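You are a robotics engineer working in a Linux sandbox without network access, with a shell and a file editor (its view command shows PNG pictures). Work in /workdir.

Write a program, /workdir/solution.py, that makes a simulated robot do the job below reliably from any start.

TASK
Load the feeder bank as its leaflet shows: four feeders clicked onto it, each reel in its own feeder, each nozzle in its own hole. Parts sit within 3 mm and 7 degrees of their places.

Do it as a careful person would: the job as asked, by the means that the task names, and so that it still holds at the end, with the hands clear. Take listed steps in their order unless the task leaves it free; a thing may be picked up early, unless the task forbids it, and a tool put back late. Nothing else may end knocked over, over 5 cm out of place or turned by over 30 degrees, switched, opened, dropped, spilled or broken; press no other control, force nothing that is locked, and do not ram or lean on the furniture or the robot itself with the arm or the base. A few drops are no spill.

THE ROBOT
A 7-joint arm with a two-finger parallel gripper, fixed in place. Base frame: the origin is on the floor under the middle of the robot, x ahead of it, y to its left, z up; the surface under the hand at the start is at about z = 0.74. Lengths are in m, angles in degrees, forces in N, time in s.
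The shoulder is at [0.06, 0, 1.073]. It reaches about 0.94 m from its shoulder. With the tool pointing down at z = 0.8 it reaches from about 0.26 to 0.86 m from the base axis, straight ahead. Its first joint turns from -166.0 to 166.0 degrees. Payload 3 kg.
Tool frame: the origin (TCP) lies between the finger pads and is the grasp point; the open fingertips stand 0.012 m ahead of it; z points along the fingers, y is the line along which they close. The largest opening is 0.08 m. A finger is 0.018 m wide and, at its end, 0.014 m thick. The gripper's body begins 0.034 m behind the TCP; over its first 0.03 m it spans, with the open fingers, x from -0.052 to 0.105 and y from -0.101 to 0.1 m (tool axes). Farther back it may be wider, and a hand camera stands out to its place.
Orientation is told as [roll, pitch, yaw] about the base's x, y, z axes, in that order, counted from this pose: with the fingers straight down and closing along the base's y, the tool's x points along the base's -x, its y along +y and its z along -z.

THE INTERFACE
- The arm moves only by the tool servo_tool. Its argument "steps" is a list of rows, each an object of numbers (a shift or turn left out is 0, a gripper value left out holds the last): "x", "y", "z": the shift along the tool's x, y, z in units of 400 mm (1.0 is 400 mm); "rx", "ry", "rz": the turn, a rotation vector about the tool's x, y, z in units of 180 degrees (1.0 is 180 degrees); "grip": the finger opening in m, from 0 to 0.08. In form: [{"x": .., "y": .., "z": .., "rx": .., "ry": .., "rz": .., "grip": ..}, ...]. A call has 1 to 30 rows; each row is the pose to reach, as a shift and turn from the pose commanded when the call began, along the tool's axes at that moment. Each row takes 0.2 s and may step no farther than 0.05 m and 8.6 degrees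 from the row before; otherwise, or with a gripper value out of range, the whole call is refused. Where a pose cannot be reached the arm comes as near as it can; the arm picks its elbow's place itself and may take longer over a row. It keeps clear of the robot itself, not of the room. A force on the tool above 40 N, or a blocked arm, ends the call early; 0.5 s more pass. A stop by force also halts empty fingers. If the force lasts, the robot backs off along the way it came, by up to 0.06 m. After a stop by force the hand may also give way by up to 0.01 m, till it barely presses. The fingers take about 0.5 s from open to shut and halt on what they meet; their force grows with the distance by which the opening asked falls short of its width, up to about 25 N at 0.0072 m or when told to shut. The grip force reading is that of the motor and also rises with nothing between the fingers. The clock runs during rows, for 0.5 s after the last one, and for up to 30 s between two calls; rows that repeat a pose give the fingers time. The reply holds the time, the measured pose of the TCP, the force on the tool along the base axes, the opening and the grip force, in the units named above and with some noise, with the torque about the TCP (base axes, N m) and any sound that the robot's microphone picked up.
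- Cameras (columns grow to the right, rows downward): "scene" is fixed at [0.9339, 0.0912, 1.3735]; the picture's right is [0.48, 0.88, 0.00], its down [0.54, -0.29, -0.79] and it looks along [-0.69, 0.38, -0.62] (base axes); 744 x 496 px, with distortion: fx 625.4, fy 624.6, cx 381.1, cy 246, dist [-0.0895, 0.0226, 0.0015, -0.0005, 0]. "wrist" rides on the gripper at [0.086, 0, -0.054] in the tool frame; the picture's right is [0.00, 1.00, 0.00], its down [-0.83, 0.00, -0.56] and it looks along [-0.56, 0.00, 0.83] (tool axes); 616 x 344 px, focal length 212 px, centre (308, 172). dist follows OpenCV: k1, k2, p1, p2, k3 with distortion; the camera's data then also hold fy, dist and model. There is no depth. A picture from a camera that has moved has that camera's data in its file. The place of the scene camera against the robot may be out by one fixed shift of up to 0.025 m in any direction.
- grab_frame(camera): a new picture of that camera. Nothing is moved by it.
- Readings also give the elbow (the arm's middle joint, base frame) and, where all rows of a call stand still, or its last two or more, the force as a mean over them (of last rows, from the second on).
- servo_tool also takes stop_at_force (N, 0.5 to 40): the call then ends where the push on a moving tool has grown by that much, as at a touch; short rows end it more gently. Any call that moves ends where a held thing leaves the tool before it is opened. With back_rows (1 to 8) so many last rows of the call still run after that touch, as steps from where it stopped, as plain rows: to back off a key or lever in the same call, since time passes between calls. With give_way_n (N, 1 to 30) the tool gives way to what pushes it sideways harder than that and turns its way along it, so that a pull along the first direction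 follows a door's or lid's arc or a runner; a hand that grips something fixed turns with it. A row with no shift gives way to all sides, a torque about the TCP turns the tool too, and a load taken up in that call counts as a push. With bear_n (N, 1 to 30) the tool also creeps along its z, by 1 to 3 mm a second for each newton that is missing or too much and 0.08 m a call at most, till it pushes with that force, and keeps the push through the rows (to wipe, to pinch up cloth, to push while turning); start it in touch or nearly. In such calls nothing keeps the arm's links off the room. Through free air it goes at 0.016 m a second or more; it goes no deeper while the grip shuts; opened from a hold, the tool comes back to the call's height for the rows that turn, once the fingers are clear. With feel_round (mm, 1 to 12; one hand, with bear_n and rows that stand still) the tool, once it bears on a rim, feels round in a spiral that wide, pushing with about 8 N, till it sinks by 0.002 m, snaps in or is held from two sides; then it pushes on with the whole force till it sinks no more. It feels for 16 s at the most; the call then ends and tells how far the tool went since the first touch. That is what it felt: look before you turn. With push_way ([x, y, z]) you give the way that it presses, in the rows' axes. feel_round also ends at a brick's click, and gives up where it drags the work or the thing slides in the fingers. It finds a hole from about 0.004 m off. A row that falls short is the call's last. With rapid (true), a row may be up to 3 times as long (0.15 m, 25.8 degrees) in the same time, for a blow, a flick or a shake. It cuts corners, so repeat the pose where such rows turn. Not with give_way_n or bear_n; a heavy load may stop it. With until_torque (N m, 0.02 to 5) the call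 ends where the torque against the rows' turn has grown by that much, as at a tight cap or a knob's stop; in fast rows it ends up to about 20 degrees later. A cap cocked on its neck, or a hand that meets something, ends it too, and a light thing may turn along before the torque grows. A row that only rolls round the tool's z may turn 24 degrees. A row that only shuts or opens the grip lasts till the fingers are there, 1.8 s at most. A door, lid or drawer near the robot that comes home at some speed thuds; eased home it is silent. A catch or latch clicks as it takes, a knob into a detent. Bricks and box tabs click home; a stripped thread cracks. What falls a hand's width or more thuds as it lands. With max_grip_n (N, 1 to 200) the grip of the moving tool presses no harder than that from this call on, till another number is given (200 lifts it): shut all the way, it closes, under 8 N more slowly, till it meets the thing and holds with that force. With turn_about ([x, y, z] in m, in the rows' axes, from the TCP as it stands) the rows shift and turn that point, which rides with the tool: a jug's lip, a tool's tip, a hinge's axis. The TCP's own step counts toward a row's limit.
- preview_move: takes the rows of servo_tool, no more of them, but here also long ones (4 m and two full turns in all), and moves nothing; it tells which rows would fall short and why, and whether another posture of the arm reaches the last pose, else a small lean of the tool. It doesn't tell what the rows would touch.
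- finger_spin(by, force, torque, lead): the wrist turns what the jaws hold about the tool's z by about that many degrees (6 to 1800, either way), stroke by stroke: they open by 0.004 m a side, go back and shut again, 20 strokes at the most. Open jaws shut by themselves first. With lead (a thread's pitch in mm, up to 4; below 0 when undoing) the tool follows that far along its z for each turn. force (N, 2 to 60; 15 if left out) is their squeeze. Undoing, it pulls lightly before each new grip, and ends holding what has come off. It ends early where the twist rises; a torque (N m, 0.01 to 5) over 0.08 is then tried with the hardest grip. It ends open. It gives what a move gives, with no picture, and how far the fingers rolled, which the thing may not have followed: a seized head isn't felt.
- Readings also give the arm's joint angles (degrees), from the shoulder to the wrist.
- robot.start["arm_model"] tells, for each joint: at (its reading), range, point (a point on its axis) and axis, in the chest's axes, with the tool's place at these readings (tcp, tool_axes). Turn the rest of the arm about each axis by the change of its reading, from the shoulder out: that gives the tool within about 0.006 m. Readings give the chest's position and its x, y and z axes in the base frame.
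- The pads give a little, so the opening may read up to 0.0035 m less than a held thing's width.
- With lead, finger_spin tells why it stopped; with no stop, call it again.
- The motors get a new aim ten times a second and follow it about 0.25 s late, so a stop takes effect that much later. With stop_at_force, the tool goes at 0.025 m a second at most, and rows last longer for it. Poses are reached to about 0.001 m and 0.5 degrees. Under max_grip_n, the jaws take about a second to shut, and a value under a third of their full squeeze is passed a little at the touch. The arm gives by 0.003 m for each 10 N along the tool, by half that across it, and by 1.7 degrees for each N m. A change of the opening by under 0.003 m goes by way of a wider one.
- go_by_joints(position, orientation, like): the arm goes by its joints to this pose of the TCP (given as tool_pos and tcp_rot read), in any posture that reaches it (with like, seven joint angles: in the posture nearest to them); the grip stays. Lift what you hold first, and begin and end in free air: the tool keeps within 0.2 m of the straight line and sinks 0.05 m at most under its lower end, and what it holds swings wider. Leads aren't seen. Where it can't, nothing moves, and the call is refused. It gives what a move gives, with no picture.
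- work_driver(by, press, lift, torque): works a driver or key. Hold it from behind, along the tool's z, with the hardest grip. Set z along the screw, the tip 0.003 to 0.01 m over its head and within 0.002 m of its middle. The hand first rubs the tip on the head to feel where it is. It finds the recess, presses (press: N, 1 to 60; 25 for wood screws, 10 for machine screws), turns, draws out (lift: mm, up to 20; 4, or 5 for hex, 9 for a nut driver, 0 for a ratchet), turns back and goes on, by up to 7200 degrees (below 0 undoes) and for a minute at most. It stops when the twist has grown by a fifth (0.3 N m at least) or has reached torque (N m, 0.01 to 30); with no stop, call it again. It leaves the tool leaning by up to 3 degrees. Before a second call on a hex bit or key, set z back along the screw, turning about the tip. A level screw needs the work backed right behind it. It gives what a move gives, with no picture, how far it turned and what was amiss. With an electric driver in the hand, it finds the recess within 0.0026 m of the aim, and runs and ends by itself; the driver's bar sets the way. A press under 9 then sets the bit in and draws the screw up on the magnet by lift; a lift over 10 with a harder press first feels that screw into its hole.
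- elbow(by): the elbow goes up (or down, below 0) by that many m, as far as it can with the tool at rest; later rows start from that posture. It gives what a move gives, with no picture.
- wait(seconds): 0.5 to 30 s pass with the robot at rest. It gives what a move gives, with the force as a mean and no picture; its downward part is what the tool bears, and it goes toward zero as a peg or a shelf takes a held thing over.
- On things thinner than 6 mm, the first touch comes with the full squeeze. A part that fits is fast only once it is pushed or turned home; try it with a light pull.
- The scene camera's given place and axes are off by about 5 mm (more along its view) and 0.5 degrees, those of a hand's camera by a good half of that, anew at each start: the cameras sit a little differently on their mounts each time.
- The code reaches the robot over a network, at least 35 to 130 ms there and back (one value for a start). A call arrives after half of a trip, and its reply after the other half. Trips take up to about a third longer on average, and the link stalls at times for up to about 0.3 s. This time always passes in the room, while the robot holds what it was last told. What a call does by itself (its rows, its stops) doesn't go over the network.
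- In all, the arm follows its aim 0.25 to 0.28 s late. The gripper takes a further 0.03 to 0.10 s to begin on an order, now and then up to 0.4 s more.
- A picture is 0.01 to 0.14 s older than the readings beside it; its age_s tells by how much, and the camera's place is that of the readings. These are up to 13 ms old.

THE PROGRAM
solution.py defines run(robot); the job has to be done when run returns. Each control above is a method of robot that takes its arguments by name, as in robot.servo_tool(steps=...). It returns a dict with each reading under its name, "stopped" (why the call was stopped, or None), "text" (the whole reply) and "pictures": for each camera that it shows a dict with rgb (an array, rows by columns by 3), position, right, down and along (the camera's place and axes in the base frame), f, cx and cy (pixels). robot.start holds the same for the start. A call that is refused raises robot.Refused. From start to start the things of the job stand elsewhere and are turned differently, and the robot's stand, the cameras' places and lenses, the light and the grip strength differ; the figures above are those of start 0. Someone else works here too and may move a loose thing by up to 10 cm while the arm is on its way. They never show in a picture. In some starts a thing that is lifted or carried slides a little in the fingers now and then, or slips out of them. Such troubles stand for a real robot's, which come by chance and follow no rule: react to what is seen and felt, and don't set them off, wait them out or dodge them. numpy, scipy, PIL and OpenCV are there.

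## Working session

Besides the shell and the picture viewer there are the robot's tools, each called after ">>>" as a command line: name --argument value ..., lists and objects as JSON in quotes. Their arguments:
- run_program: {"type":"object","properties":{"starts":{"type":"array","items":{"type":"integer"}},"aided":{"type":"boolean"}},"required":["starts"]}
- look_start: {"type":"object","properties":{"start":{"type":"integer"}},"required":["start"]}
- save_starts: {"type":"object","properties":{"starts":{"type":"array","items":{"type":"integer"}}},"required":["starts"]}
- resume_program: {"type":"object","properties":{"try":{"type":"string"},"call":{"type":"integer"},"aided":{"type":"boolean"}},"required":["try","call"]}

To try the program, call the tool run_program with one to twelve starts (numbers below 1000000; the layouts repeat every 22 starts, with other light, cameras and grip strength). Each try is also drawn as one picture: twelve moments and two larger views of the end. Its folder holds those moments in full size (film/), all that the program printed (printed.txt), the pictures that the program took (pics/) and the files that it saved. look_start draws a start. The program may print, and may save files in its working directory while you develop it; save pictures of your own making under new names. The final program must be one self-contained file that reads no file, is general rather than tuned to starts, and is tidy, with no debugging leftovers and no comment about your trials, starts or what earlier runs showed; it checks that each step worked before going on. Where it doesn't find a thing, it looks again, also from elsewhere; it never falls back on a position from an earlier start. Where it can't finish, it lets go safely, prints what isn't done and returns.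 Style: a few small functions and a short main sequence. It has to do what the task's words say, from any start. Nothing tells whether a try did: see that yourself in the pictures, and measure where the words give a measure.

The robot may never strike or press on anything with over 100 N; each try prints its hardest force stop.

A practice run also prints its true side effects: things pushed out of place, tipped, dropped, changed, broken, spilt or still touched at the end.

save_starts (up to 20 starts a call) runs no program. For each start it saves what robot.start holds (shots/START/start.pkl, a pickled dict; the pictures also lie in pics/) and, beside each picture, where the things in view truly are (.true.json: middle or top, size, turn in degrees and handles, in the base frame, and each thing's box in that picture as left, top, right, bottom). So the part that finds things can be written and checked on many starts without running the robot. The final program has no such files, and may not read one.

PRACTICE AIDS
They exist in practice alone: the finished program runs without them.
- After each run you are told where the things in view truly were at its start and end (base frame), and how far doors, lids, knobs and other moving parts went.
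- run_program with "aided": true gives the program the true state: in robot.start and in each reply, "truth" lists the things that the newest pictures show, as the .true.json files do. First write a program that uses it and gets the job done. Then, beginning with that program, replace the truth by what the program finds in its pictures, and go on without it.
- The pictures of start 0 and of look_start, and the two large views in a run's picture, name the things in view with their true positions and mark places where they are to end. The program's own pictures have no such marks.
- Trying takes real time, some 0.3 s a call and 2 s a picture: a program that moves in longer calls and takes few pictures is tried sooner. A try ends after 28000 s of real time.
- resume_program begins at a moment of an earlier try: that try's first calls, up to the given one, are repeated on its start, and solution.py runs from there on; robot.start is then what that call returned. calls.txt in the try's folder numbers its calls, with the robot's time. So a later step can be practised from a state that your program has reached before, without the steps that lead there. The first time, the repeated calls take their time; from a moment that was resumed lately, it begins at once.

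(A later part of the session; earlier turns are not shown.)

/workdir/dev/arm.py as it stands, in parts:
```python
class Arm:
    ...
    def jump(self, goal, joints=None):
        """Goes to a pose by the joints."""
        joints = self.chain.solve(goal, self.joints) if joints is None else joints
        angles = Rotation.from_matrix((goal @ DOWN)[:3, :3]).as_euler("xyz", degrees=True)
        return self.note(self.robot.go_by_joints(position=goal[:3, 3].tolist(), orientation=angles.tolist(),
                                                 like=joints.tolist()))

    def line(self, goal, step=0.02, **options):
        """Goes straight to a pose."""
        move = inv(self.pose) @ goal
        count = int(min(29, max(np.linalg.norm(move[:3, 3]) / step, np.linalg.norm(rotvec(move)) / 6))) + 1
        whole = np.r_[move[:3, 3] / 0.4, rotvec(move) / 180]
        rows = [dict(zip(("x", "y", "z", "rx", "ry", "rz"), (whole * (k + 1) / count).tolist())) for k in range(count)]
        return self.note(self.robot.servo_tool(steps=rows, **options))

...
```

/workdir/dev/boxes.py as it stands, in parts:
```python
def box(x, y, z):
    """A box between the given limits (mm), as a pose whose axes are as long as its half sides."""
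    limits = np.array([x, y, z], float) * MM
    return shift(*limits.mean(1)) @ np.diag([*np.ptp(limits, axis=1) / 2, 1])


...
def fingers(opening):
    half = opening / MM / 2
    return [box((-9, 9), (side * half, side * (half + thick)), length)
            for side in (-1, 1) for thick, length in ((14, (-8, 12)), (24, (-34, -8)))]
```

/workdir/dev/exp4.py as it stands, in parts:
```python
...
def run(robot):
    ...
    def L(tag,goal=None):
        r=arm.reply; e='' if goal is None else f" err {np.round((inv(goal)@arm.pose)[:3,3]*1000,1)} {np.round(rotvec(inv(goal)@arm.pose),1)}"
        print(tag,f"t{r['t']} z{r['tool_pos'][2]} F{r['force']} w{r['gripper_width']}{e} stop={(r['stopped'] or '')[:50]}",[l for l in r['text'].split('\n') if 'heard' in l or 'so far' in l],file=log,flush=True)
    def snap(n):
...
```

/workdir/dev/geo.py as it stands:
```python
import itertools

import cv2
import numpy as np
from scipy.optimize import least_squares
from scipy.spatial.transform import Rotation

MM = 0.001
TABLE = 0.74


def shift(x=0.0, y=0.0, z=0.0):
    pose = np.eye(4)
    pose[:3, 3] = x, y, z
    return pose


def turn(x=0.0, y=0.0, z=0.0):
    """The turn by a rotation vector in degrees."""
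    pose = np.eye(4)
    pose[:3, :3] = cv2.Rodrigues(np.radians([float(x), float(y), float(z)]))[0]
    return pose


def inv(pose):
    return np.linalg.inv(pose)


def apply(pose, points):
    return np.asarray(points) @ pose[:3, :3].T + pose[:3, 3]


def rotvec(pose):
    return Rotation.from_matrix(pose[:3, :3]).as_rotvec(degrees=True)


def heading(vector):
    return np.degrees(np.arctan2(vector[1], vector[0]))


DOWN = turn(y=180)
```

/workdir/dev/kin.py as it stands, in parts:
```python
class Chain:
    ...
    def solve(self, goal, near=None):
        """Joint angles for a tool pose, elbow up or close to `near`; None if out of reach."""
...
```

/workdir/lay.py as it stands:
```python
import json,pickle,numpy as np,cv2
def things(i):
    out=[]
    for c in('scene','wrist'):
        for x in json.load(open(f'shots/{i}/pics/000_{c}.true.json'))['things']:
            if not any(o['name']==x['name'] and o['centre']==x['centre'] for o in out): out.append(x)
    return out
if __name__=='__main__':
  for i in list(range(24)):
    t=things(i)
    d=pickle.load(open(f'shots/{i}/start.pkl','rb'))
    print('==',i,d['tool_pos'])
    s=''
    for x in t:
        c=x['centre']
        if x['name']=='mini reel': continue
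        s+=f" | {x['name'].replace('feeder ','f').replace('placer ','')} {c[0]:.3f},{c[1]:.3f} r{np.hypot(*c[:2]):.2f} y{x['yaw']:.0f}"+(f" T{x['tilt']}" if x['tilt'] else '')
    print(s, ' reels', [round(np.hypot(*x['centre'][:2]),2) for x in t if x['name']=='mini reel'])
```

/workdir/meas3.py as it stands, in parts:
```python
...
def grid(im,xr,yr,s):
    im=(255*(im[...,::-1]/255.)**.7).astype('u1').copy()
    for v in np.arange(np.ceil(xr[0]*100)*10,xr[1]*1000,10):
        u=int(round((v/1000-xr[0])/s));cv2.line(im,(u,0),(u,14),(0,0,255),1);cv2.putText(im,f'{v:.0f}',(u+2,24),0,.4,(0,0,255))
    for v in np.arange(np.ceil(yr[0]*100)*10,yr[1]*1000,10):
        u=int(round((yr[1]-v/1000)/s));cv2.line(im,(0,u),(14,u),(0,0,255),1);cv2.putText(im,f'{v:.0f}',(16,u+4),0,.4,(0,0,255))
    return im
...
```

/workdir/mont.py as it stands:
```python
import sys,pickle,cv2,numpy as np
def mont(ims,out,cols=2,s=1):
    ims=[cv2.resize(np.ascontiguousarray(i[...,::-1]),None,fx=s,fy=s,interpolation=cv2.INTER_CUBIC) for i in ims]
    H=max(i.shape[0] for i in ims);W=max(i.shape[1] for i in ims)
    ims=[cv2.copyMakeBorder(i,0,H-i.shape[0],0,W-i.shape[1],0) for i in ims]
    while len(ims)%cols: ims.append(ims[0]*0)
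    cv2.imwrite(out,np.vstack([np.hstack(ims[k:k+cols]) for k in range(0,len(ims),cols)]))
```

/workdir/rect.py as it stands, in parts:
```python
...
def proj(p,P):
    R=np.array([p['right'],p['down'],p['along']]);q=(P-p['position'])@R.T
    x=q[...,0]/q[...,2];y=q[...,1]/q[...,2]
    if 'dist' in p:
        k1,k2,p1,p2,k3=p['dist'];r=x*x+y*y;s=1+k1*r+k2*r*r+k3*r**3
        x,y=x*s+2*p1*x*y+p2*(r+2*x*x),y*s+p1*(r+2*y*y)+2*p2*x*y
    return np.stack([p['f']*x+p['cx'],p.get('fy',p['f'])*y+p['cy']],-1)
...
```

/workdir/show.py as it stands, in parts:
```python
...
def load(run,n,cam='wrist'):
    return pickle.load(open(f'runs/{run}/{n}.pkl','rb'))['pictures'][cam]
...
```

View /workdir/v/a.png

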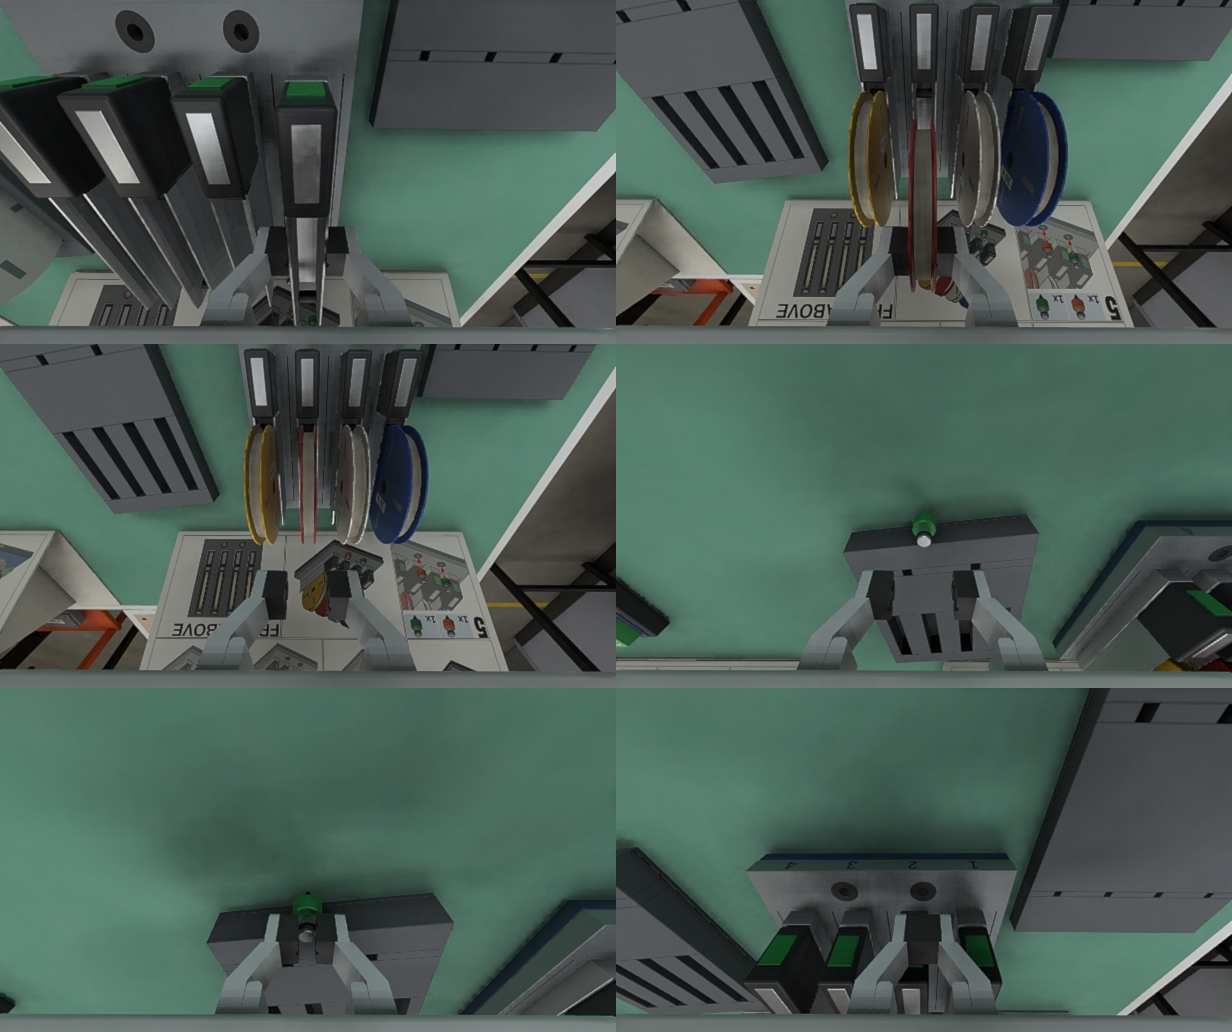

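View /workdir/v/b.png

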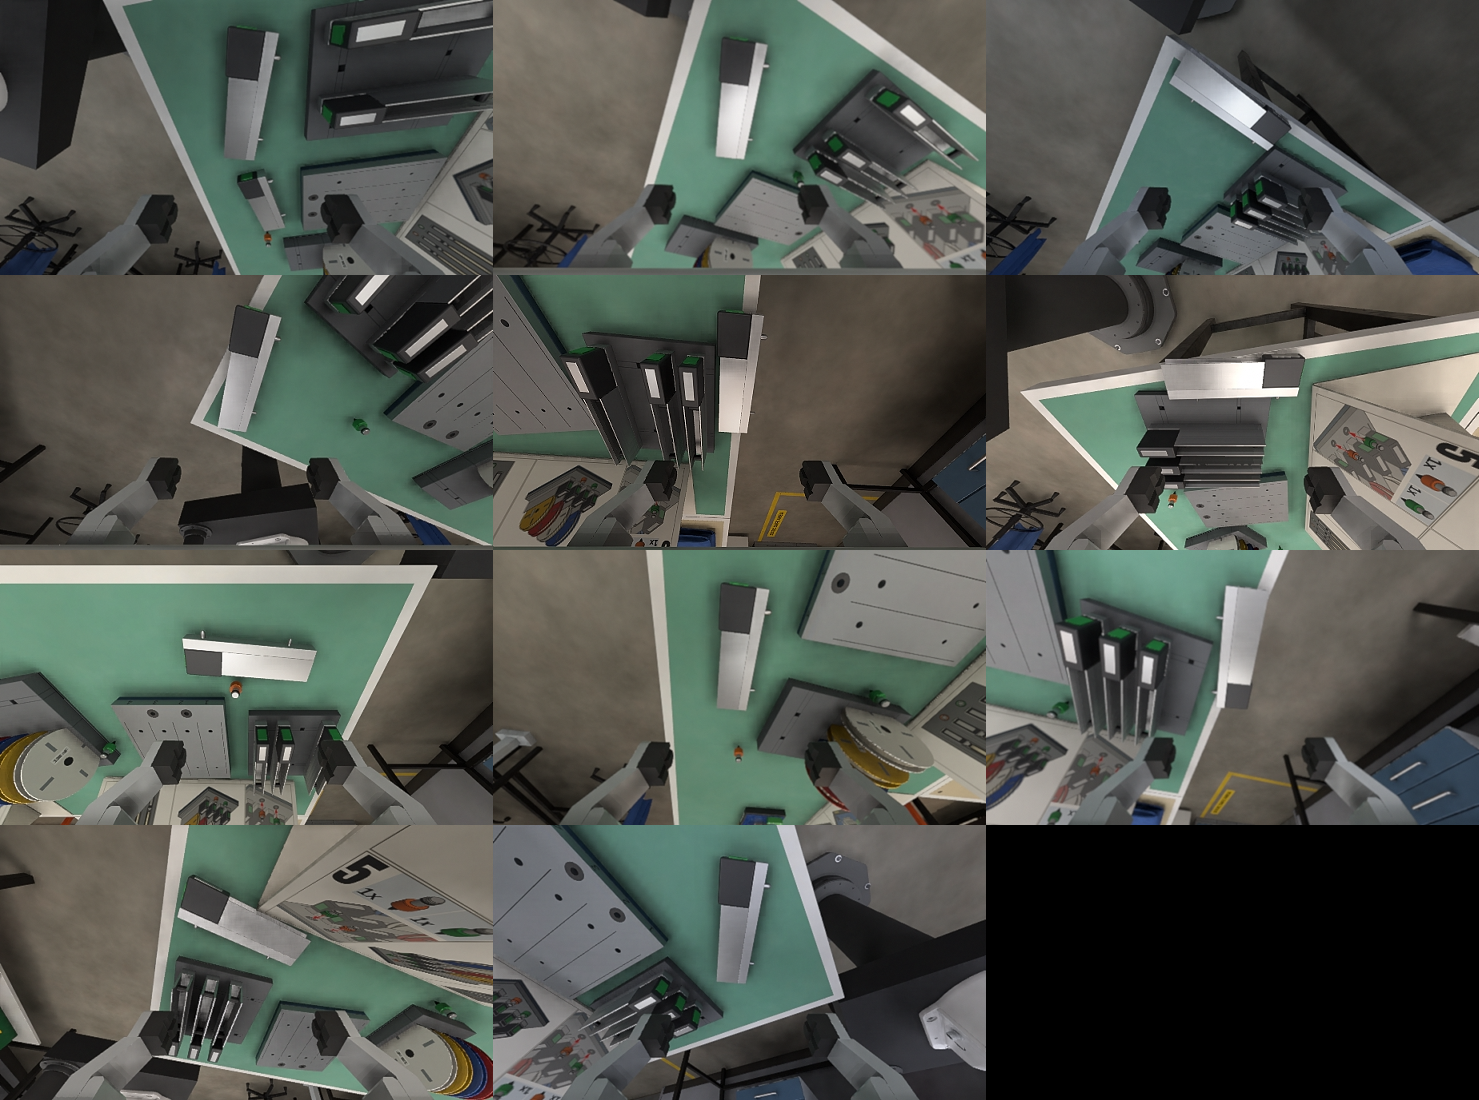

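```bash
cd /workdir; cat > dat.py <<'E'
import pickle,glob,numpy as np
exec(open('/workdir/dev/geo.py').read())
def runs(pat='008_*'): return sorted(glob.glob('/workdir/runs/'+pat),key=lambda r:int(r.split('start')[-1]))
def data(r): return pickle.load(open(r+'/data.pkl','rb'))
def TP(t,top=False): return shift(t['centre'][0],t['centre'][1],t['foot_top_z'][1] if top else t['centre'][2])@turn(z=t['yaw'])
def named(d,n): return [t for t in d['truth'] if t['name']==n]
E
cat > col.py <<'E'
from dat import *
from rect import proj
from collections import defaultdict
M=np.array([[.3,.59,.11],[1,-1,0],[.5,.5,-1]])
S=defaultdict(list)
for r in runs():
    d=data(r); V=[v for v in d['views'] if v[0][0]=='s' and v[0][1] in '01']
    F=[np.log(cv2.GaussianBlur(v[1]['rgb'].astype('f4'),(0,0),.7)+8)@M.T for v in V]
    A=np.concatenate([f.reshape(-1,3) for f in F]); m=np.median(A[(A[:,1]<-.22)&(A[:,2]>-.3)&(A[:,2]<.2)],0)
    def samp(P,n):
        out=[]
        for v,f in zip(V,F):
            for u,w in proj(v[1],np.atleast_2d(P)):
                if 5<u<610 and 5<w<225: out.append(f[int(w),int(u)]-m)
        if out: S[n].append(np.median(out,0))
    B=TP(named(d,'feeder bank')[0],1); samp(apply(B,[[18,10,0],[-18,10,0],[54,30,0]]*np.array(MM)),'bank')
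    samp(apply(B,[[24,-74,0],[-24,-74,0]]*np.array(MM)),'ring')
    for t in named(d,'reel stand'): samp(apply(TP(t,1),[[0,-80,0],[30,-70,0]]*np.array(MM)),'rstand')
    for t in named(d,'tape feeder'):
        if t['tilt']<5: samp(apply(TP(t,1),[0,-.055,0]),'label')
    R=named(d,'mini reel'); R.sort(key=lambda t:(inv(TP(R[0]))@TP(t))[0,3] if R else 0) if 0 else None
    R=sorted(R,key=lambda t:(inv(TP(R[0]))@TP(t))[0,3])
    for t,n in zip(R,('white','yellow','blue','red')): samp(apply(TP(t),[[0,0,.035],[0,.02,.03],[0,-.02,.03]]),n)
    for t in named(d,'placer nozzle'):
        samp(apply(TP(t),[0,0,-.005]),'noz')
    for t in named(d,'feeder bank leaflet'): samp(apply(shift(*t['centre'][:2],.74)@turn(z=t['yaw'])@shift(y=-.0965)@turn(x=-25),[[x,0,.006] for x in np.linspace(-.19,.19,9)]),'paper')
    S['mat'].append(m); S['floor'].append(np.median(F[0][20:100,20:150].reshape(-1,3),0)-m)
np.set_printoptions(precision=2,suppress=True,linewidth=200)
for n,v in S.items():
    v=np.array(v); print(f'{n:7s} min',v.min(0),'med',np.median(v,0),'max',v.max(0))
print(np.array(S['noz']).T)
E
python col.py; python - <<'E'
import sys; sys.path.insert(0,'/workdir')
from dat import *
for r in runs():
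    d=data(r); B=TP(named(d,'feeder bank')[0])
    print(r[-7:],[(t['name'][:9],np.round((inv(B)@TP(t))[:2,3]*1000).astype(int).tolist(),t['yaw']) for t in d['truth'] if t['name'] not in('tape feeder','mini reel','placer nozzle')])
E
```

```text
bank    min [-0.01  0.31  0.  ] med [0.05 0.32 0.01] max [0.1  0.32 0.01]
ring    min [-0.67  0.31 -0.  ] med [-0.39  0.32  0.01] max [-0.15  0.32  0.03]
rstand  min [-0.25  0.31 -0.01] med [-0.21  0.31 -0.01] max [-0.16  0.32  0.  ]
label   min [-0.12  0.31 -0.  ] med [0.39 0.33 0.01] max [0.63 0.33 0.03]
white   min [-0.07  0.29  0.06] med [0.12 0.33 0.09] max [0.19 0.37 0.13]
yellow  min [-0.56  0.43  0.36] med [-0.23  0.47  0.55] max [0.19 0.52 0.81]
blue    min [-0.86  0.22 -0.31] med [-0.51  0.32 -0.04] max [0.01 0.36 0.04]
red     min [-1.19  0.34 -0.38] med [-0.86  0.71  0.21] max [0.19 1.01 0.34]
noz     min [-0.69 -0.49  0.06] med [-0.45  0.25  0.34] max [-0.23  0.8   1.11]
paper   min [-0.23  0.19  0.06] med [0.01 0.33 0.08] max [0.2  0.34 0.09]
mat     min [ 4.63 -0.36 -0.09] med [ 4.8  -0.31  0.01] max [ 4.94 -0.28  0.04]
floor   min [-0.2 -0.  -0. ] med [-0.06  0.37  0.14] max [0.06 0.38 0.15]
[[-0.32 -0.55 -0.58 -0.25 -0.56 -0.23 -0.52 -0.42 -0.5  -0.42 -0.52 -0.28 -0.57 -0.36 -0.65 -0.37 -0.69 -0.42 -0.49 -0.37 -0.66 -0.32 -0.61 -0.38]
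 [-0.31  0.8  -0.07  0.66 -0.16  0.79 -0.41  0.55 -0.31  0.74 -0.29  0.77 -0.34  0.6  -0.46  0.73 -0.49  0.76 -0.33  0.63 -0.1   0.73 -0.05  0.76]
 [ 0.15  0.71  0.08  0.52  0.13  0.72  0.12  1.11  0.11  0.64  0.16  0.74  0.1   0.52  0.15  0.7   0.14  0.75  0.11  0.71  0.14  0.67  0.06  0.69]]
start22 [('feeder ba', [0, 0], 0.0), ('feeder st', [-166, -113], -1.0), ('reel stan', [216, 3], 8.0), ('feeder ba', [0, 242], 0.0), ('drive fan', [605, -2], 0.0), ('drive hea', [605, -2], 0.0), ('new modul', [605, -2], 0.0), ('motor dri', [605, -2], 0.0), ('folded bl', [-63, 550], -89.0)]
start23 [('feeder ba', [0, 0], -42.0), ('feeder st', [-200, 2], -45.0), ('feeder ba', [-6, 216], -45.0), ('reel stan', [206, -41], -39.0), ('thumb nut', [550, -58], -45.0), ('finger gu', [586, -59], -45.0), ('drive fan', [586, -59], -45.0)]
start24 [('feeder ba', [0, 0], 178.0), ('feeder st', [207, -28], -5.0), ('feeder ba', [24, -244], 0.0), ('reel stan', [-175, 62], -2.0), ('thumb nut', [-554, -20], 0.0), ('finger gu', [-590, -22], 0.0), ('drive fan', [-590, -22], 0.0)]
start27 [('feeder ba', [0, 0], -2.0), ('feeder st', [-178, -19], 0.0), ('reel stan', [188, -42], -4.0), ('feeder ba', [-3, 210], 0.0), ('thumb nut', [574, -14], 0.0), ('finger gu', [610, -13], 0.0), ('drive fan', [610, -13], 0.0), ('motor dri', [610, -13], 0.0)]
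start29 [('feeder ba', [0, 0], -38.0), ('reel stan', [193, -115], -51.0), ('feeder ba', [21, 227], -45.0), ('thumb nut', [555, -84], -45.0), ('feeder st', [-175, 45], -49.0), ('drive hea', [591, -89], -45.0), ('motor dri', [622, 153], -45.0), ('motor dri', [591, -89], -45.0), ('new modul', [591, -89], -45.0)]
start30 [('feeder ba', [0, 0], -36.0), ('reel stan', [226, -4], -16.0), ('feeder st', [-171, 67], -45.0), ('feeder ba', [45, 260], -45.0), ('thumb nut', [569, -70], -45.0), ('finger gu', [604, -76], -45.0), ('drive fan', [604, -76], -45.0), ('drive hea', [604, -76], -45.0)]
start31 [('feeder ba', [0, 0], -43.0), ('reel stan', [205, -78], -17.0), ('feeder st', [-193, -17], -54.0), ('feeder ba', [-38, 231], -42.0), ('folded bl', [-47, 551], -134.0), ('drive hea', [602, -24], -45.0), ('motor dri', [602, -24], -45.0), ('motor dri', [610, 220], -45.0), ('finger gu', [602, -24], -45.0), ('drive fan', [602, -24], -45.0)]
start33 [('feeder ba', [0, 0], 0.0), ('feeder st', [-183, 18], 0.0), ('reel stan', [219, -32], 10.0), ('feeder ba', [-4, 230], -2.0), ('motor dri', [605, -2], 0.0)]
start38 [('feeder ba', [0, 0], 0.0), ('feeder st', [-175, 29], -1.0), ('feeder ba', [12, 236], -1.0), ('reel stan', [214, 3], -6.0), ('thumb nut', [577, -8], 0.0), ('finger gu', [613, -8], 0.0), ('drive fan', [613, -8], 0.0), ('drive hea', [613, -8], 0.0)]
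start40 [('feeder ba', [0, 0], -43.0), ('reel stan', [198, 50], -45.0), ('thumb nut', [582, 25], -45.0), ('finger gu', [619, 24], -45.0), ('feeder st', [-168, 72], -45.0), ('feeder ba', [22, 289], -45.0), ('drive fan', [619, 24], -45.0), ('drive hea', [619, 24], -45.0)]
start42 [('feeder ba', [0, 0], 11.0), ('feeder st', [-182, 60], 5.0), ('reel stan', [199, 21], -1.0), ('feeder ba', [74, 287], -1.0), ('thumb nut', [567, -59], 0.0), ('finger gu', [602, -66], 0.0), ('drive fan', [602, -66], 0.0), ('drive hea', [602, -66], 0.0)]
start43 [('feeder ba', [0, 0], 0.0), ('feeder st', [-169, 8], 2.0), ('feeder ba', [1, 213], 0.0), ('reel stan', [173, -16], 0.0), ('thumb nut', [559, -28], 0.0), ('finger gu', [595, -28], 0.0), ('drive fan', [595, -28], 0.0)]
```

```bash
cd /workdir; cat > col2.py <<'E'
from dat import *
from rect import proj
M=np.array([[.3,.59,.11],[1,-1,0],[.5,.5,-1]])
im=np.zeros((500,500,3),'u1')
for r in runs():
    d=data(r); V=[v for v in d['views'] if v[0][:2] in('s0','s1')]
    A=np.concatenate([np.log(v[1]['rgb'].astype('f4')+8).reshape(-1,3) for v in V]); C=A@M.T
    m=np.median(A[(C[:,1]<-.22)&(C[:,2]>-.3)&(C[:,2]<.2)],0)
    R=named(d,'mini reel')+named(d,'placer nozzle')
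    for v in d['views']:
        rgb=v[1]['rgb']; F=(np.log(cv2.GaussianBlur(rgb.astype('f4'),(0,0),.5)+8)-m)@M.T+[0,-.315,0]
        for t in R:
            P=np.random.uniform(-.35,.35,(60,3))*t['size']+[0,0,.015 if 'reel' in t['name'] else -.003]
            for u,w in proj(v[1],apply(TP(t),P)):
                if 5<u<610 and 5<w<225:
                    f=F[int(w),int(u)]; x,y=int(250+f[1]*160),int(250-f[2]*160)
                    if 0<=x<500 and 0<=y<500: im[y,x]=np.clip(rgb[int(w),int(u)][::-1]*1.8,0,255)
im=cv2.resize(im,None,fx=2,fy=2,interpolation=cv2.INTER_NEAREST)
for k in range(-3,4): cv2.line(im,(500+160*k,0),(500+160*k,1000),(70,70,70)); cv2.line(im,(0,500+160*k),(1000,500+160*k),(70,70,70))
cv2.imwrite('v/a.png',im[:900,100:])
d=pickle.load(open('runs/012_start0/pics.pkl','rb'))
from mont import mont
g=lambda im:(255*(im/255.)**.6).astype('u1')
d2=data('runs/008_start43'); L=[v for v in d2['views'] if v[0].startswith('lie')]
d3=data('runs/008_start29'); N=[v for v in d3['views'] if v[0].startswith('lie')]
mont([g(d['nshut-0.024'][0]['rgb'][190:290,258:358]),g(d['nabove-0.024'][0]['rgb'][150:250,258:358]),g(N[0][1]['rgb'][140:240,400:500]),g(d['over0'][0]['rgb'][215:315,225:325])],'v/b.png',cols=4,s=4)
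E
python col2.py
```

```text
(no output)
```

View /workdir/v/a.png

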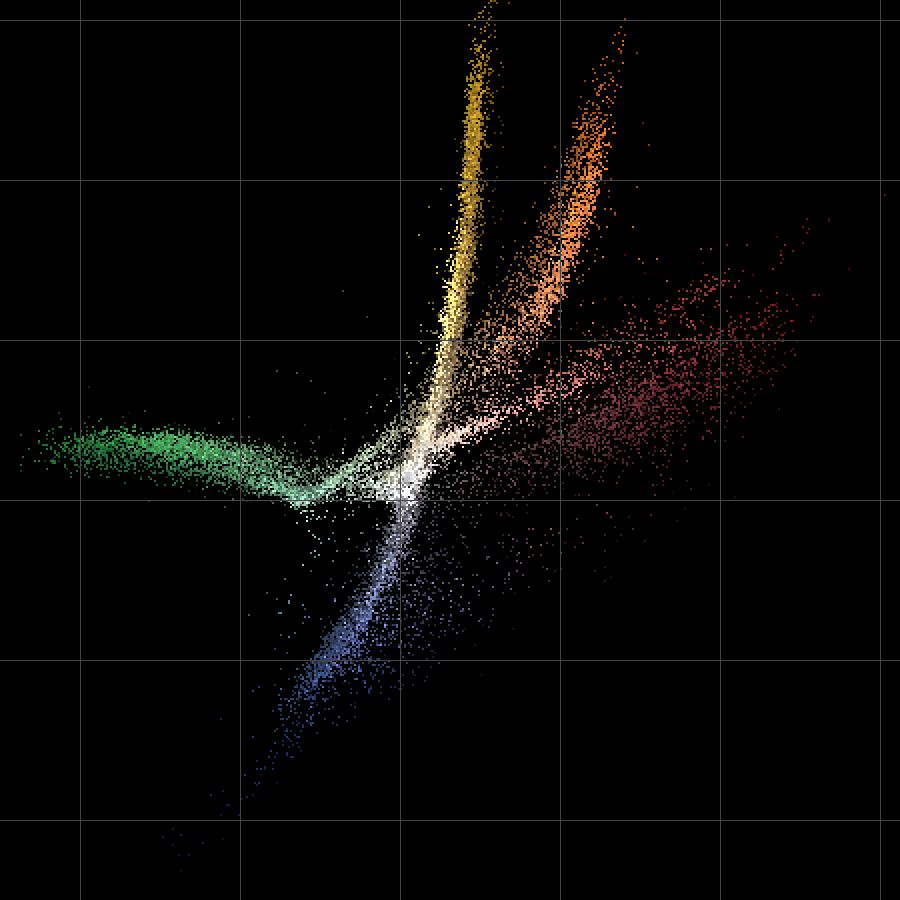

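View /workdir/v/b.png

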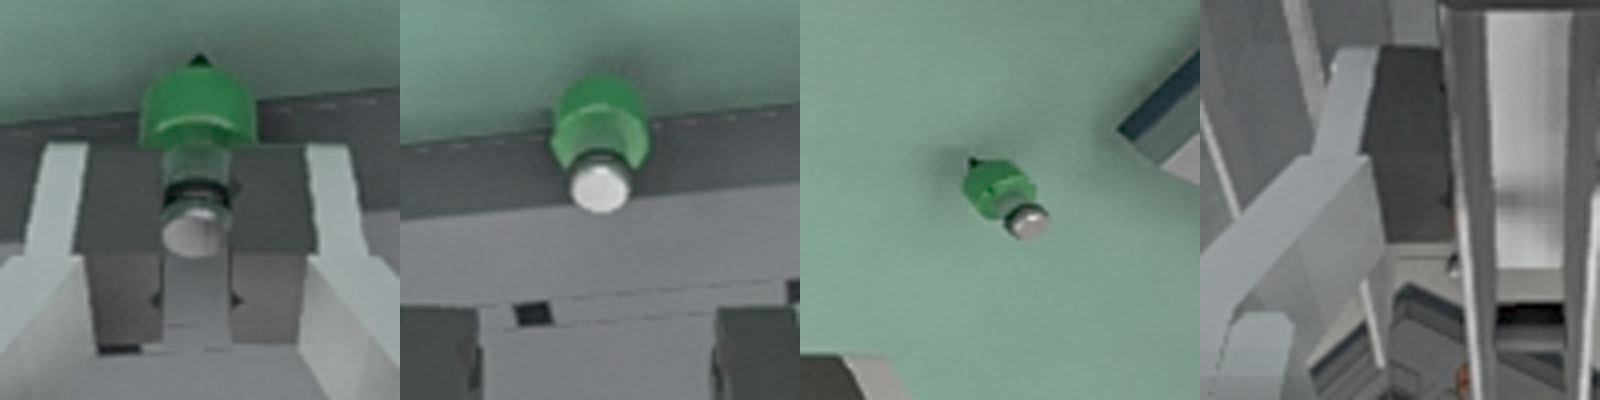

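```bash
cd /workdir; cat > dev/shapes.py <<'E'


Shape = namedtuple("Shape", "marks boxes rests")
"""Convex parts with the channel in which their outline shows, boxes that bound the thing, and how it can rest."""


def block(x, y, z):
    return np.array(list(itertools.product(x, y, z)), float) * MM


def disc(radius, z, x=0, y=0):
    rim = radius * np.exp(1j * np.radians(np.arange(0, 360, 10)))
    return np.array([(x + p.real, y + p.imag, height) for height in z for p in rim]) * MM


def slab(width, depth, height):
    size = (-width / 2, width / 2), (-depth / 2, depth / 2), (-height, 0)
    return Shape([("grey", block(*size)), ("dark", block(*size))], [box(*size)], [shift(z=height * MM)])


def reel(colour):
    return Shape([(colour, apply(turn(y=90), disc(50, (-5.5, 5.5))))],
                 [turn(x=angle) @ box((-5.5, 5.5), (-50, 50), (-20, 20)) for angle in range(0, 180, 45)],
                 [shift(z=0.053)])


def nozzle(colour):
    return Shape([(colour, disc(8, (9, 18))), ("light", disc(3.5, (32,))), ("dark", np.r_[disc(1, (0,)), disc(3, (8,))])],
                 [box((-7, 7), (-7, 7), (8, 18)), box((-4, 4), (-4, 4), (0, 32))],
                 [np.eye(4)])


LANES = (-54, -18, 18, 54)
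LEAN = turn(x=-20)
SHAPES = {
    "bank": Shape([("grey", block((-78, 78), (-95, 95), (0,)))]
                  + [("dark", disc(radius, (0,), x, -79)) for x in (-24, 24) for radius in (8, 3.25)]
                  + [("dark", disc(radius, (0,), x, y)) for x in LANES for radius, y in ((3, -42), (2, 58))],
                  [box((-78, 78), (-95, 95), (-22, 0))], [shift(z=0.022)]),
    "feeder": Shape([("grey", block((-9, 9), (-75, 75), (0, 45))), ("light", block((-4.25, 4.25), (-71, -41), (46,)))]
                    + [("dark", block((side * 9,), (-75, -33), (12, 45))) for side in (-1, 1)]
                    + [("light", block((side * 7.7, side * 8.9), (-33, 75), (44,))) for side in (-1, 1)],
                    [box((-9, 9), (-75, 75), (0, 45))] + [box((-3, 3), (y - 3, y + 3), (-8, 0)) for y in (-56, 44)],
                    [shift(z=0.013), shift(z=0.009) @ turn(y=90), shift(z=0.009) @ turn(y=-90)]),
    "feeder stand": slab(140, 170, 13),
    "reel stand": slab(136, 186, 23),
    "leaflet": Shape([("white", apply(LEAN, block((-210, 210), (0,), (0, 282))))],
                     [LEAN @ box((-210, 210), (0, 3), (0, 282))], [np.eye(4)]),
    **{colour + " reel": reel(colour) for colour in ("blue", "red", "yellow", "white")},
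    **{colour + " nozzle": nozzle(colour) for colour in ("green", "orange")},
}


class Thing:
    def __init__(self, name, pose):
        self.name, self.shape, self.pose = name, SHAPES[name], pose

    def boxes(self, pose=None):
        return [(self.pose if pose is None else pose) @ part for part in self.shape.boxes]
E
cat > dev/see.py <<'E'


MAT = np.array([0.665, 0.935, 0.79])
HUES = {"red": (20, 12, 0.15), "orange": (57, 8, 0.2), "yellow": (78, 7, 0.25), "green": (168, 12, 0.38),
        "blue": (255, 20, 0.1)}
CHROMA = np.array([1 + 0.5j, -1 + 0.5j, -1j])


def mat_colour(pictures):
    rgb = np.concatenate([picture["rgb"].reshape(-1, 3) for picture in pictures]) + 0.0
    chroma = np.log(rgb + 8) @ CHROMA
    return np.median(rgb[np.abs(chroma + 0.33) < 0.2], 0)


def channels(rgb, mat):
    """Brightness and how much each pixel looks like each colour, with the mat as the reference."""
    log = np.log(cv2.GaussianBlur(rgb.astype("f4"), (0, 0), 0.5) * (MAT / mat) + 0.065)
    light, chroma = log.mean(-1) / 0.35, log @ CHROMA
    found = {"light": light, "dark": -light, "grey": np.clip(1.15 - np.abs(chroma) / 0.27, 0, 1),
             "mat": np.clip(2 - np.abs(chroma + 0.33) / 0.06, 0, 1),
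             "white": np.clip(1.6 - np.abs(chroma - 0.02 - 0.1j) / 0.06, 0, 1) * np.clip(light + 2.5, 0, 1)}
    for name, (hue, width, least) in HUES.items():
        off = np.abs(np.angle(chroma * np.exp(-1j * np.radians(hue)), deg=True))
        found[name] = np.clip((np.abs(chroma) - least) / 0.3, 0, 1) * np.clip(2 - off / width, 0, 1)
    return {name: image.astype("f4") for name, image in found.items()}


class View:
    """A picture from the hand's camera, blank where the hand is in the way."""

    def __init__(self, picture, hand, mat):
        self.given = shift(*picture["position"])
        self.given[:3, :3] = np.transpose([picture[axis] for axis in ("right", "down", "along")])
        self.pose, self.focal = self.given, picture["f"]
        self.centre = np.array([picture["cx"], picture["cy"]]) - 0.5
        self.images = channels(picture["rgb"], mat)
        blank = np.zeros(picture["rgb"].shape[:2], "u1")
        for part in hand:
            corners = self.project(apply(part, block(*[(-1000, 1000)] * 3)))
            cv2.fillConvexPoly(blank, cv2.convexHull(corners.astype("i4")), 1)
        blank[-24:] = 1
        for image in self.images.values():
            image[cv2.dilate(blank, np.ones((9, 9))) > 0] = np.nan

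    def project(self, points):
        local = apply(inv(self.pose), points)
        return (self.focal * local[..., :2] / np.maximum(local[..., 2:], 0.005) + self.centre).astype("f4")

    def sample(self, channel, points):
        return cv2.remap(self.images[channel], self.project(points), None, cv2.INTER_LINEAR, borderValue=np.nan)


def hidden(points, eye, boxes):
    """Which points lie behind one of the boxes."""
    boxes = np.array(boxes)
    back = inv(boxes)
    reach = np.maximum(1 - 1.2 * MM / np.linalg.norm(boxes[:, :3, :3], axis=1), 0.1)[:, None]
    start = points @ back[:, :3, :3].swapaxes(1, 2) + back[:, None, :3, 3]
    way = (eye - points) @ back[:, :3, :3].swapaxes(1, 2) + 1e-12
    ends = np.sort([(-reach - start) / way, (reach - start) / way], axis=0)
    return (np.maximum(ends[0].max(-1), 0) < np.minimum(ends[1].min(-1), 1)).any(0)


def outline(corners, eye, spacing):
    """Points along a convex part's outline as seen from the eye, and the way inward at each."""
    rays = corners - eye
    frame = np.linalg.svd(rays.mean(0)[None])[2]
    flat = rays @ frame[1:].T / np.abs(rays @ frame[:1].T)
    ring = corners[cv2.convexHull(flat.astype("f4"), returnPoints=False)[:, 0]]
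    sides = np.roll(ring, -1, 0) - ring
    lengths = np.linalg.norm(sides, axis=1)
    count = int(np.clip(lengths.sum() / spacing, 8, 60))
    along = np.interp((np.arange(count) + 0.5) / count * lengths.sum(), np.r_[0, lengths.cumsum()], range(len(ring) + 1))
    side = along.astype(int)
    points = ring[side] + sides[side] * (along % 1)[:, None]
    inward = np.cross(sides[side], points - eye)
    inward *= np.sign(((corners.mean(0) - points) * inward).sum(1, keepdims=True) + 1e-18)
    return points, inward / np.linalg.norm(inward, axis=1, keepdims=True)


def edges(thing, view, others, reach):
    """Rows of: a point of the outline, the way inward, how far that way the picture has the edge, its strength."""
    eye, rows, steps = view.pose[:3, 3], [], np.linspace(-1, 1, 21)
    for channel, corners in thing.shape.marks:
        points, inward = outline(apply(thing.pose, corners), eye, 3 * MM)
        pixel = np.linalg.norm(points - eye, axis=1) / view.focal
        span = np.maximum(reach, 2.5 * pixel)
        line = points[:, None] + inward[:, None] * (span[:, None] * steps)[..., None]
        tap = (inward * np.maximum(pixel, reach / 5)[:, None])[:, None]
        rise = view.sample(channel, line + tap) - view.sample(channel, line - tap)
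        weight = np.nan_to_num(np.maximum(rise, 0) + 1e-6) * (1 - 0.6 * steps ** 2)
        near = np.abs(steps - steps[weight.argmax(1), None]) < 0.35
        peak = np.nan_to_num(np.maximum(rise, 0) + 1e-6) ** 2 * near
        offset = span * (peak @ steps) / (peak.sum(1) + 1e-20)
        strength = np.clip(np.where(near, rise, -1).max(1) / 0.7, 0, 1)
        rows.append(np.c_[points, inward, offset, strength, pixel][np.isfinite(rise[:, 7:14]).all(1)])
    rows = np.concatenate(rows)
    rows[:, 7] = np.nan_to_num(rows[:, 7])
    return rows[~hidden(rows[:, :3], eye, thing.boxes() + others)]


def nudge(step):
    return shift(*step[:3]) @ turn(*np.degrees(step[3:]))


FLAT = (20, 20, 0.3, 0.1, 0.1, 15)
FREE = (20, 20, 5, 5, 5, 15)


def fit(thing, views, others, spread=FLAT, reach=8, mount_spread=(0,) * 6):
    """Moves the thing onto its edges in the views, and returns the share of its outline that they confirm.

    The spreads (mm, degrees) tell how far the thing and the camera's mount may be from what is assumed.
    """
    scale = np.r_[spread, mount_spread] * np.tile(np.repeat([MM, np.radians(1)], 3), 2)
    middle = shift(*np.mean(thing.boxes(), 0)[:3, 3])
    start, mount, state = thing.pose, inv(views[0].given) @ views[0].pose, np.zeros(12)
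    for span in np.geomspace(reach, 1.5, 5) * MM:
        rows = [edges(thing, view, others, span) for view in views]
        slopes = []
        for view, seen in zip(views, rows):
            points, inward, axes = seen[:, :3], seen[:, 3:6], view.pose[:3, :3]
            slopes.append(np.c_[inward, np.cross(points - middle[:3, 3] - state[:3] * scale[:3], inward),
                                -inward @ axes, -np.cross(points - view.pose[:3, 3], inward) @ axes])
        offset, strength, pixel = np.concatenate(rows)[:, 6:].T
        slopes, step = np.concatenate(slopes) * scale, np.zeros(12)
        for noise in np.geomspace(np.maximum(span, pixel), np.maximum(span / 4, pixel / 2), 5):
            weight = strength ** 2 / (1 + ((offset - slopes @ step) / noise) ** 2) ** 2 / (2 * noise) ** 2
            step = np.linalg.solve(slopes.T * weight @ slopes + np.eye(12), slopes.T @ (weight * offset) - state)
        state += step
        thing.pose = middle @ nudge((state * scale)[:6]) @ inv(middle) @ start
        for view in views:
            view.pose = view.given @ mount @ nudge((state * scale)[6:])
    close = np.abs(offset - slopes @ step) < np.maximum(pixel, MM)
    return (strength * close).sum() / (len(offset) + 15)


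class Map:
    """The views laid over one another on level planes round a point of the table."""

    CELL = 3 * MM

    def __init__(self, views, centre, radius):
        self.views, self.planes = views, {}
        self.margin, self.size = int(0.25 / self.CELL), int(2 * radius / self.CELL)
        steps = (np.arange(self.size + 2 * self.margin) - self.margin) * self.CELL - radius
        self.grid = np.stack(np.meshgrid(centre[0] + steps, centre[1] + steps, [TABLE], indexing="ij"), -1)[:, :, 0]

    def plane(self, channel, level):
        if (channel, level) not in self.planes:
            layers = np.array([view.sample(channel, self.grid + [0, 0, level * self.CELL]) for view in self.views])
            self.planes[channel, level] = np.nansum(layers, 0) / np.maximum(np.isfinite(layers).sum(0), 1).astype("f4")
        return self.planes[channel, level]

    def window(self, channel, point):
        i, j, level = np.round(point / self.CELL).astype(int) + [self.margin, self.margin, 0]
        return self.plane(channel, level)[i:i + self.size, j:j + self.size]

    def guesses(self, shape, rest, count):
        """The likeliest poses of a shape that rests in a given way."""
        pairs = []
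        for eye in np.array([(0, 0, 4), (2, 1, 3), (-1, 2, 3), (-2, -1, 3), (1, -2, 3)]) * 0.1:
            for channel, corners in shape.marks:
                points, inward = outline(apply(rest, corners), eye, 6 * MM)
                seen = ~hidden(points, eye, [rest @ part for part in shape.boxes]) & (points[:, 2] < 0.12)
                pairs += [(channel, np.array([p + way, p - way])) for p, way in zip(points[seen], 3.5 * MM * inward[seen])]
        pairs = [pairs[k] for k in np.linspace(0, len(pairs) - 1, 100).astype(int)]
        extent = max(np.hypot(*ends[0, :2]) for _, ends in pairs)
        found = []
        for yaw in np.linspace(0, 360, int(extent / MM) // 4 * 4, endpoint=False):
            score, spin = np.zeros((self.size, self.size), "f4"), turn(z=yaw)
            for channel, ends in pairs:
                inside, outside = apply(spin, ends)
                score += np.minimum(self.window(channel, inside) - self.window(channel, outside), 0.7)
            peaks = np.argwhere(score == cv2.dilate(score, np.ones((7, 7))))
            for i, j in peaks[np.argsort(-score[tuple(peaks.T)])[:count]]:
                found.append((score[i, j], shift(*self.grid[i + self.margin, j + self.margin]) @ spin @ rest))
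        kept = []
        for score, pose in sorted(found, key=lambda entry: -entry[0]):
            if len(kept) < count and not any(alike(pose, other, 0.015, 25) for _, other in kept):
                kept.append((score, pose))
        return kept


def alike(pose, other, distance, angle):
    move = inv(pose) @ other
    return np.linalg.norm(move[:3, 3]) < distance and np.trace(move) - 2 > 2 * np.cos(np.radians(angle))
E
sed -i 's/^import itertools$/import itertools\nfrom collections import namedtuple/' dev/geo.py
cat > dat.py <<'E'
import pickle,glob,time,sys,numpy as np
for f in 'geo boxes kin arm shapes see'.split(): exec(compile(open(f'/workdir/dev/{f}.py').read(),f,'exec'))
np.set_printoptions(precision=2,suppress=True,linewidth=200)
def runs(pat='008_*'): return sorted(glob.glob('/workdir/runs/'+pat),key=lambda r:int(r.split('start')[-1]))
def data(r): return pickle.load(open(r+'/data.pkl','rb'))
def TP(t,top=False): return shift(t['centre'][0],t['centre'][1],t['foot_top_z'][1] if top else t['centre'][2])@turn(z=t['yaw'])
def named(d,n): return [t for t in d['truth'] if t['name']==n]
def tool_of(r):
    T=shift(*r['tool_pos']); T[:3,:3]=Rotation.from_euler('xyz',r['tcp_rot'],degrees=True).as_matrix(); return T@DOWN
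def views(d):
    mat=mat_colour([v[1] for v in d['views'][:6]]); V={}
    for n,p,r in d['views']:
        V[n]=View(p,[tool_of(r)@b for b in fingers(r['gripper_width'])],mat); V[n].rgb=p['rgb']
    return V
def draw(view,things,s=2,others=(),reach=1.5):
    im=cv2.resize((255*(view.rgb[...,::-1]/255.)**.8).astype('u1'),None,fx=s,fy=s,interpolation=cv2.INTER_CUBIC)
    im[cv2.resize(np.isnan(view.images['light']).astype('u1'),None,fx=s,fy=s,interpolation=0)>0]//=2
    for t in things:
        r=edges(t,view,[b for o in list(things)+list(others) if o is not t for b in o.boxes()],reach*MM)
        for p,row in zip(view.project(r[:,:3]),r):
            ok=abs(row[6])<max(row[8],MM) and row[7]>.4
            cv2.circle(im,tuple((((p+.5)*s-.5)*16).astype(int).tolist()),14,(255,0,255) if ok else (0,255,255),-1,cv2.LINE_AA,4)
    return im
def show(ims,out,cols=2):
    ims=list(ims)
    while len(ims)%cols: ims.append(ims[0]*0)
    cv2.imwrite(out,np.vstack([np.hstack(ims[k:k+cols]) for k in range(0,len(ims),cols)]))
E
cat > t1.py <<'E'
from dat import *
for r in runs():
    d=data(r); V=views(d); S=[v for n,v in V.items() if n[:2] in('s0','s1')]; C=[v for n,v in V.items() if n[0]=='c']
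    B=TP(named(d,'feeder bank')[0],1); t0=time.time()
    m=Map(S,B[:2,3],.4); g=m.guesses(SHAPES['bank'],SHAPES['bank'].rests[0],6); t1=time.time()
    res=[]
    for s,P in g:
        t=Thing('bank',P); res.append((fit(t,S,[]),s,t))
    res.sort(key=lambda x:-x[0]); t=res[0][2]; t2=time.time()
    out=[]
    for VV in (S,S+C,list(V.values())):
        for v in VV: v.pose=v.given@inv(S[0].given)@S[0].pose
        q=fit(t,VV,[],FLAT,6,(4,4,4,.5,.5,.5)); q=fit(t,VV,[],FLAT,3,(4,4,4,.5,.5,.5)); M=inv(S[0].given)@S[0].pose; E=inv(B)@t.pose
        out.append(f'   {q:.2f} bank {E[:3,3]*1000} {rotvec(E)[2]:.2f} mount {M[:3,3]*1000} {rotvec(M)}')
    print(r[-7:],f'{t1-t0:.1f} {t2-t1:.1f}',[(round(float(a),2),int(b)) for a,b,_ in res]); print('\n'.join(out))
E
python t1.py
```

```text
start22 4.3 2.1 [(0.61, 54), (0.35, 32), (0.29, 23), (0.25, 26), (0.24, 23), (0.23, 23)]
   0.93 bank [0.13 0.35 0.19] 0.01 mount [ 1.77  1.1  -3.11] [ 0.26  0.11 -0.16]
   0.93 bank [-0.29  0.44 -0.26] -0.02 mount [ 0.57 -1.16 -3.13] [-0.01  0.24 -0.16]
   0.94 bank [-0.2   0.34 -0.69] 0.00 mount [ 0.72 -0.74 -3.08] [ 0.08  0.22 -0.18]
start23 4.6 3.0 [(0.4, 34), (0.21, 19), (0.2, 18), (0.2, 19), (0.19, 19), (0.15, 18)]
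   0.92 bank [0.49 0.36 0.23] -0.42 mount [-1.34  1.93 10.58] [ 0.31 -0.12  0.11]
   0.93 bank [ 0.45  0.43 -0.1 ] -0.41 mount [-1.66 -0.71 10.52] [-0.02 -0.09  0.11]
   0.92 bank [ 0.56  0.28 -0.5 ] -0.41 mount [-1.25 -0.42 10.66] [ 0.06 -0.14  0.1 ]
start24 5.0 2.9 [(0.51, 42), (0.26, 19), (0.23, 19), (0.21, 20), (0.2, 19), (0.19, 21)]
   0.84 bank [-0.09  0.55 -0.34] 0.30 mount [ 1.79  2.62 -5.57] [ 0.39  0.02 -0.13]
   0.86 bank [-0.    0.37 -0.61] 0.32 mount [ 1.68 -0.63 -5.72] [ 0.    0.03 -0.15]
   0.86 bank [-0.    0.45 -0.9 ] 0.25 mount [ 1.6   0.35 -5.67] [ 0.16  0.03 -0.07]
start27 4.6 2.1 [(0.56, 46), (0.32, 25), (0.27, 27), (0.23, 26), (0.22, 23), (0.17, 20)]
   0.87 bank [-0.06 -0.53 -0.07] 0.44 mount [-3.64  4.1  -1.28] [ 0.6   0.09 -0.2 ]
   0.87 bank [-0.29 -0.5  -0.06] 0.38 mount [-0.97  0.48 -1.29] [ 0.12 -0.17 -0.25]
   0.88 bank [-0.08 -0.49 -0.07] 0.24 mount [-0.75  0.13 -1.63] [ 0.05 -0.21 -0.14]
start29 4.8 2.8 [(0.67, 52), (0.38, 27), (0.26, 20), (0.23, 21), (0.21, 20), (0.2, 20)]
   0.92 bank [ 0.32 -0.97 -0.53] 0.06 mount [ 0.67  4.29 -1.84] [ 0.45  0.16 -0.08]
   0.94 bank [-0.01 -1.04 -1.04] 0.07 mount [ 1.03  1.72 -1.89] [ 0.15  0.13 -0.09]
   0.94 bank [-0.02 -0.98 -1.34] 0.06 mount [ 1.02  2.12 -2.14] [ 0.21  0.14 -0.1 ]
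start30 4.4 3.2 [(0.75, 62), (0.46, 39), (0.34, 23), (0.34, 23), (0.28, 24), (0.27, 23)]
   0.93 bank [-0.51 -1.17 -0.49] 0.29 mount [ 0.61  1.16 -4.11] [ 0.14  0.07 -0.2 ]
   0.95 bank [-0.48 -1.14 -0.95] 0.26 mount [ 0.48 -0.38 -3.79] [-0.03  0.08 -0.19]
   0.94 bank [-0.39 -1.1  -0.81] 0.23 mount [ 0.43 -0.51 -4.42] [-0.07  0.1  -0.19]
start31 3.4 1.7 [(0.48, 43), (0.29, 23), (0.26, 23), (0.2, 21), (0.19, 22), (0.18, 21)]
   0.95 bank [1.04 0.39 0.32] 0.13 mount [-1.05 -0.11  7.76] [-0.4  -0.17 -0.1 ]
   0.95 bank [0.96 0.33 0.32] 0.11 mount [-0.79 -1.15  7.56] [-0.54 -0.2  -0.11]
   0.94 bank [0.8  0.13 0.31] 0.14 mount [-0.64  0.01  7.8 ] [-0.36 -0.21 -0.11]
start33 3.1 1.9 [(0.53, 52), (0.34, 29), (0.26, 22), (0.25, 21), (0.22, 22), (0.2, 22)]
   0.95 bank [ 0.66 -1.12  0.23] 0.07 mount [-3.52  1.18  2.12] [ 0.26 -0.08  0.14]
   0.95 bank [ 0.64 -1.15  0.24] 0.00 mount [-3.21 -0.02  1.97] [ 0.1  -0.11  0.14]
   0.95 bank [ 0.8  -1.09  0.24] -0.01 mount [-3.28 -0.2   1.56] [ 0.08 -0.1   0.15]
start38 3.1 2.1 [(0.84, 57), (0.49, 34), (0.35, 22), (0.34, 22), (0.27, 23), (0.23, 22)]
   0.92 bank [0.47 0.91 0.64] -0.19 mount [0.28 0.97 2.14] [ 0.32 -0.11 -0.06]
   0.92 bank [0.56 1.1  0.41] -0.16 mount [-0.   -1.22  2.06] [ 0.06 -0.08 -0.06]
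   0.92 bank [0.72 0.92 0.26] -0.24 mount [ 0.35 -0.89  1.72] [ 0.13 -0.1  -0.06]
start40 3.1 2.3 [(0.44, 31), (0.19, 18), (0.16, 17), (0.15, 20), (0.14, 17), (0.14, 17)]
   0.81 bank [ 0.56  0.12 -0.03] -0.18 mount [-2.85  2.12 -1.53] [ 0.35 -0.23 -0.02]
   0.85 bank [ 0.28  0.04 -0.23] -0.09 mount [-3.69 -0.9  -1.66] [-0.03 -0.14 -0.02]
   0.86 bank [ 0.24  0.18 -0.3 ] -0.10 mount [-3.94 -0.19 -2.44] [ 0.06 -0.11 -0.05]
start42 3.6 2.5 [(0.51, 44), (0.31, 27), (0.24, 20), (0.24, 20), (0.23, 23), (0.22, 21)]
   0.95 bank [-1.03  0.52 -0.1 ] 0.21 mount [1.79 4.1  4.87] [ 0.11 -0.31  0.09]
   0.96 bank [-1.    0.54 -0.68] 0.18 mount [1.63 2.06 5.22] [-0.11 -0.29  0.09]
   0.96 bank [-1.05  0.56 -0.91] 0.19 mount [1.56 2.17 5.16] [-0.09 -0.27  0.09]
start43 4.0 2.8 [(0.63, 53), (0.39, 33), (0.27, 20), (0.26, 23), (0.24, 23), (0.21, 23)]
   0.90 bank [ 1.67 -0.96 -0.13] 0.33 mount [-0.29  1.87  1.11] [0.19 0.23 0.28]
   0.91 bank [ 1.6  -0.99 -0.12] 0.27 mount [ 0.17 -0.66  0.93] [-0.16  0.18  0.26]
   0.90 bank [ 1.56 -0.71 -0.12] 0.33 mount [-0.1  -0.25  0.42] [-0.1   0.2   0.21]
```

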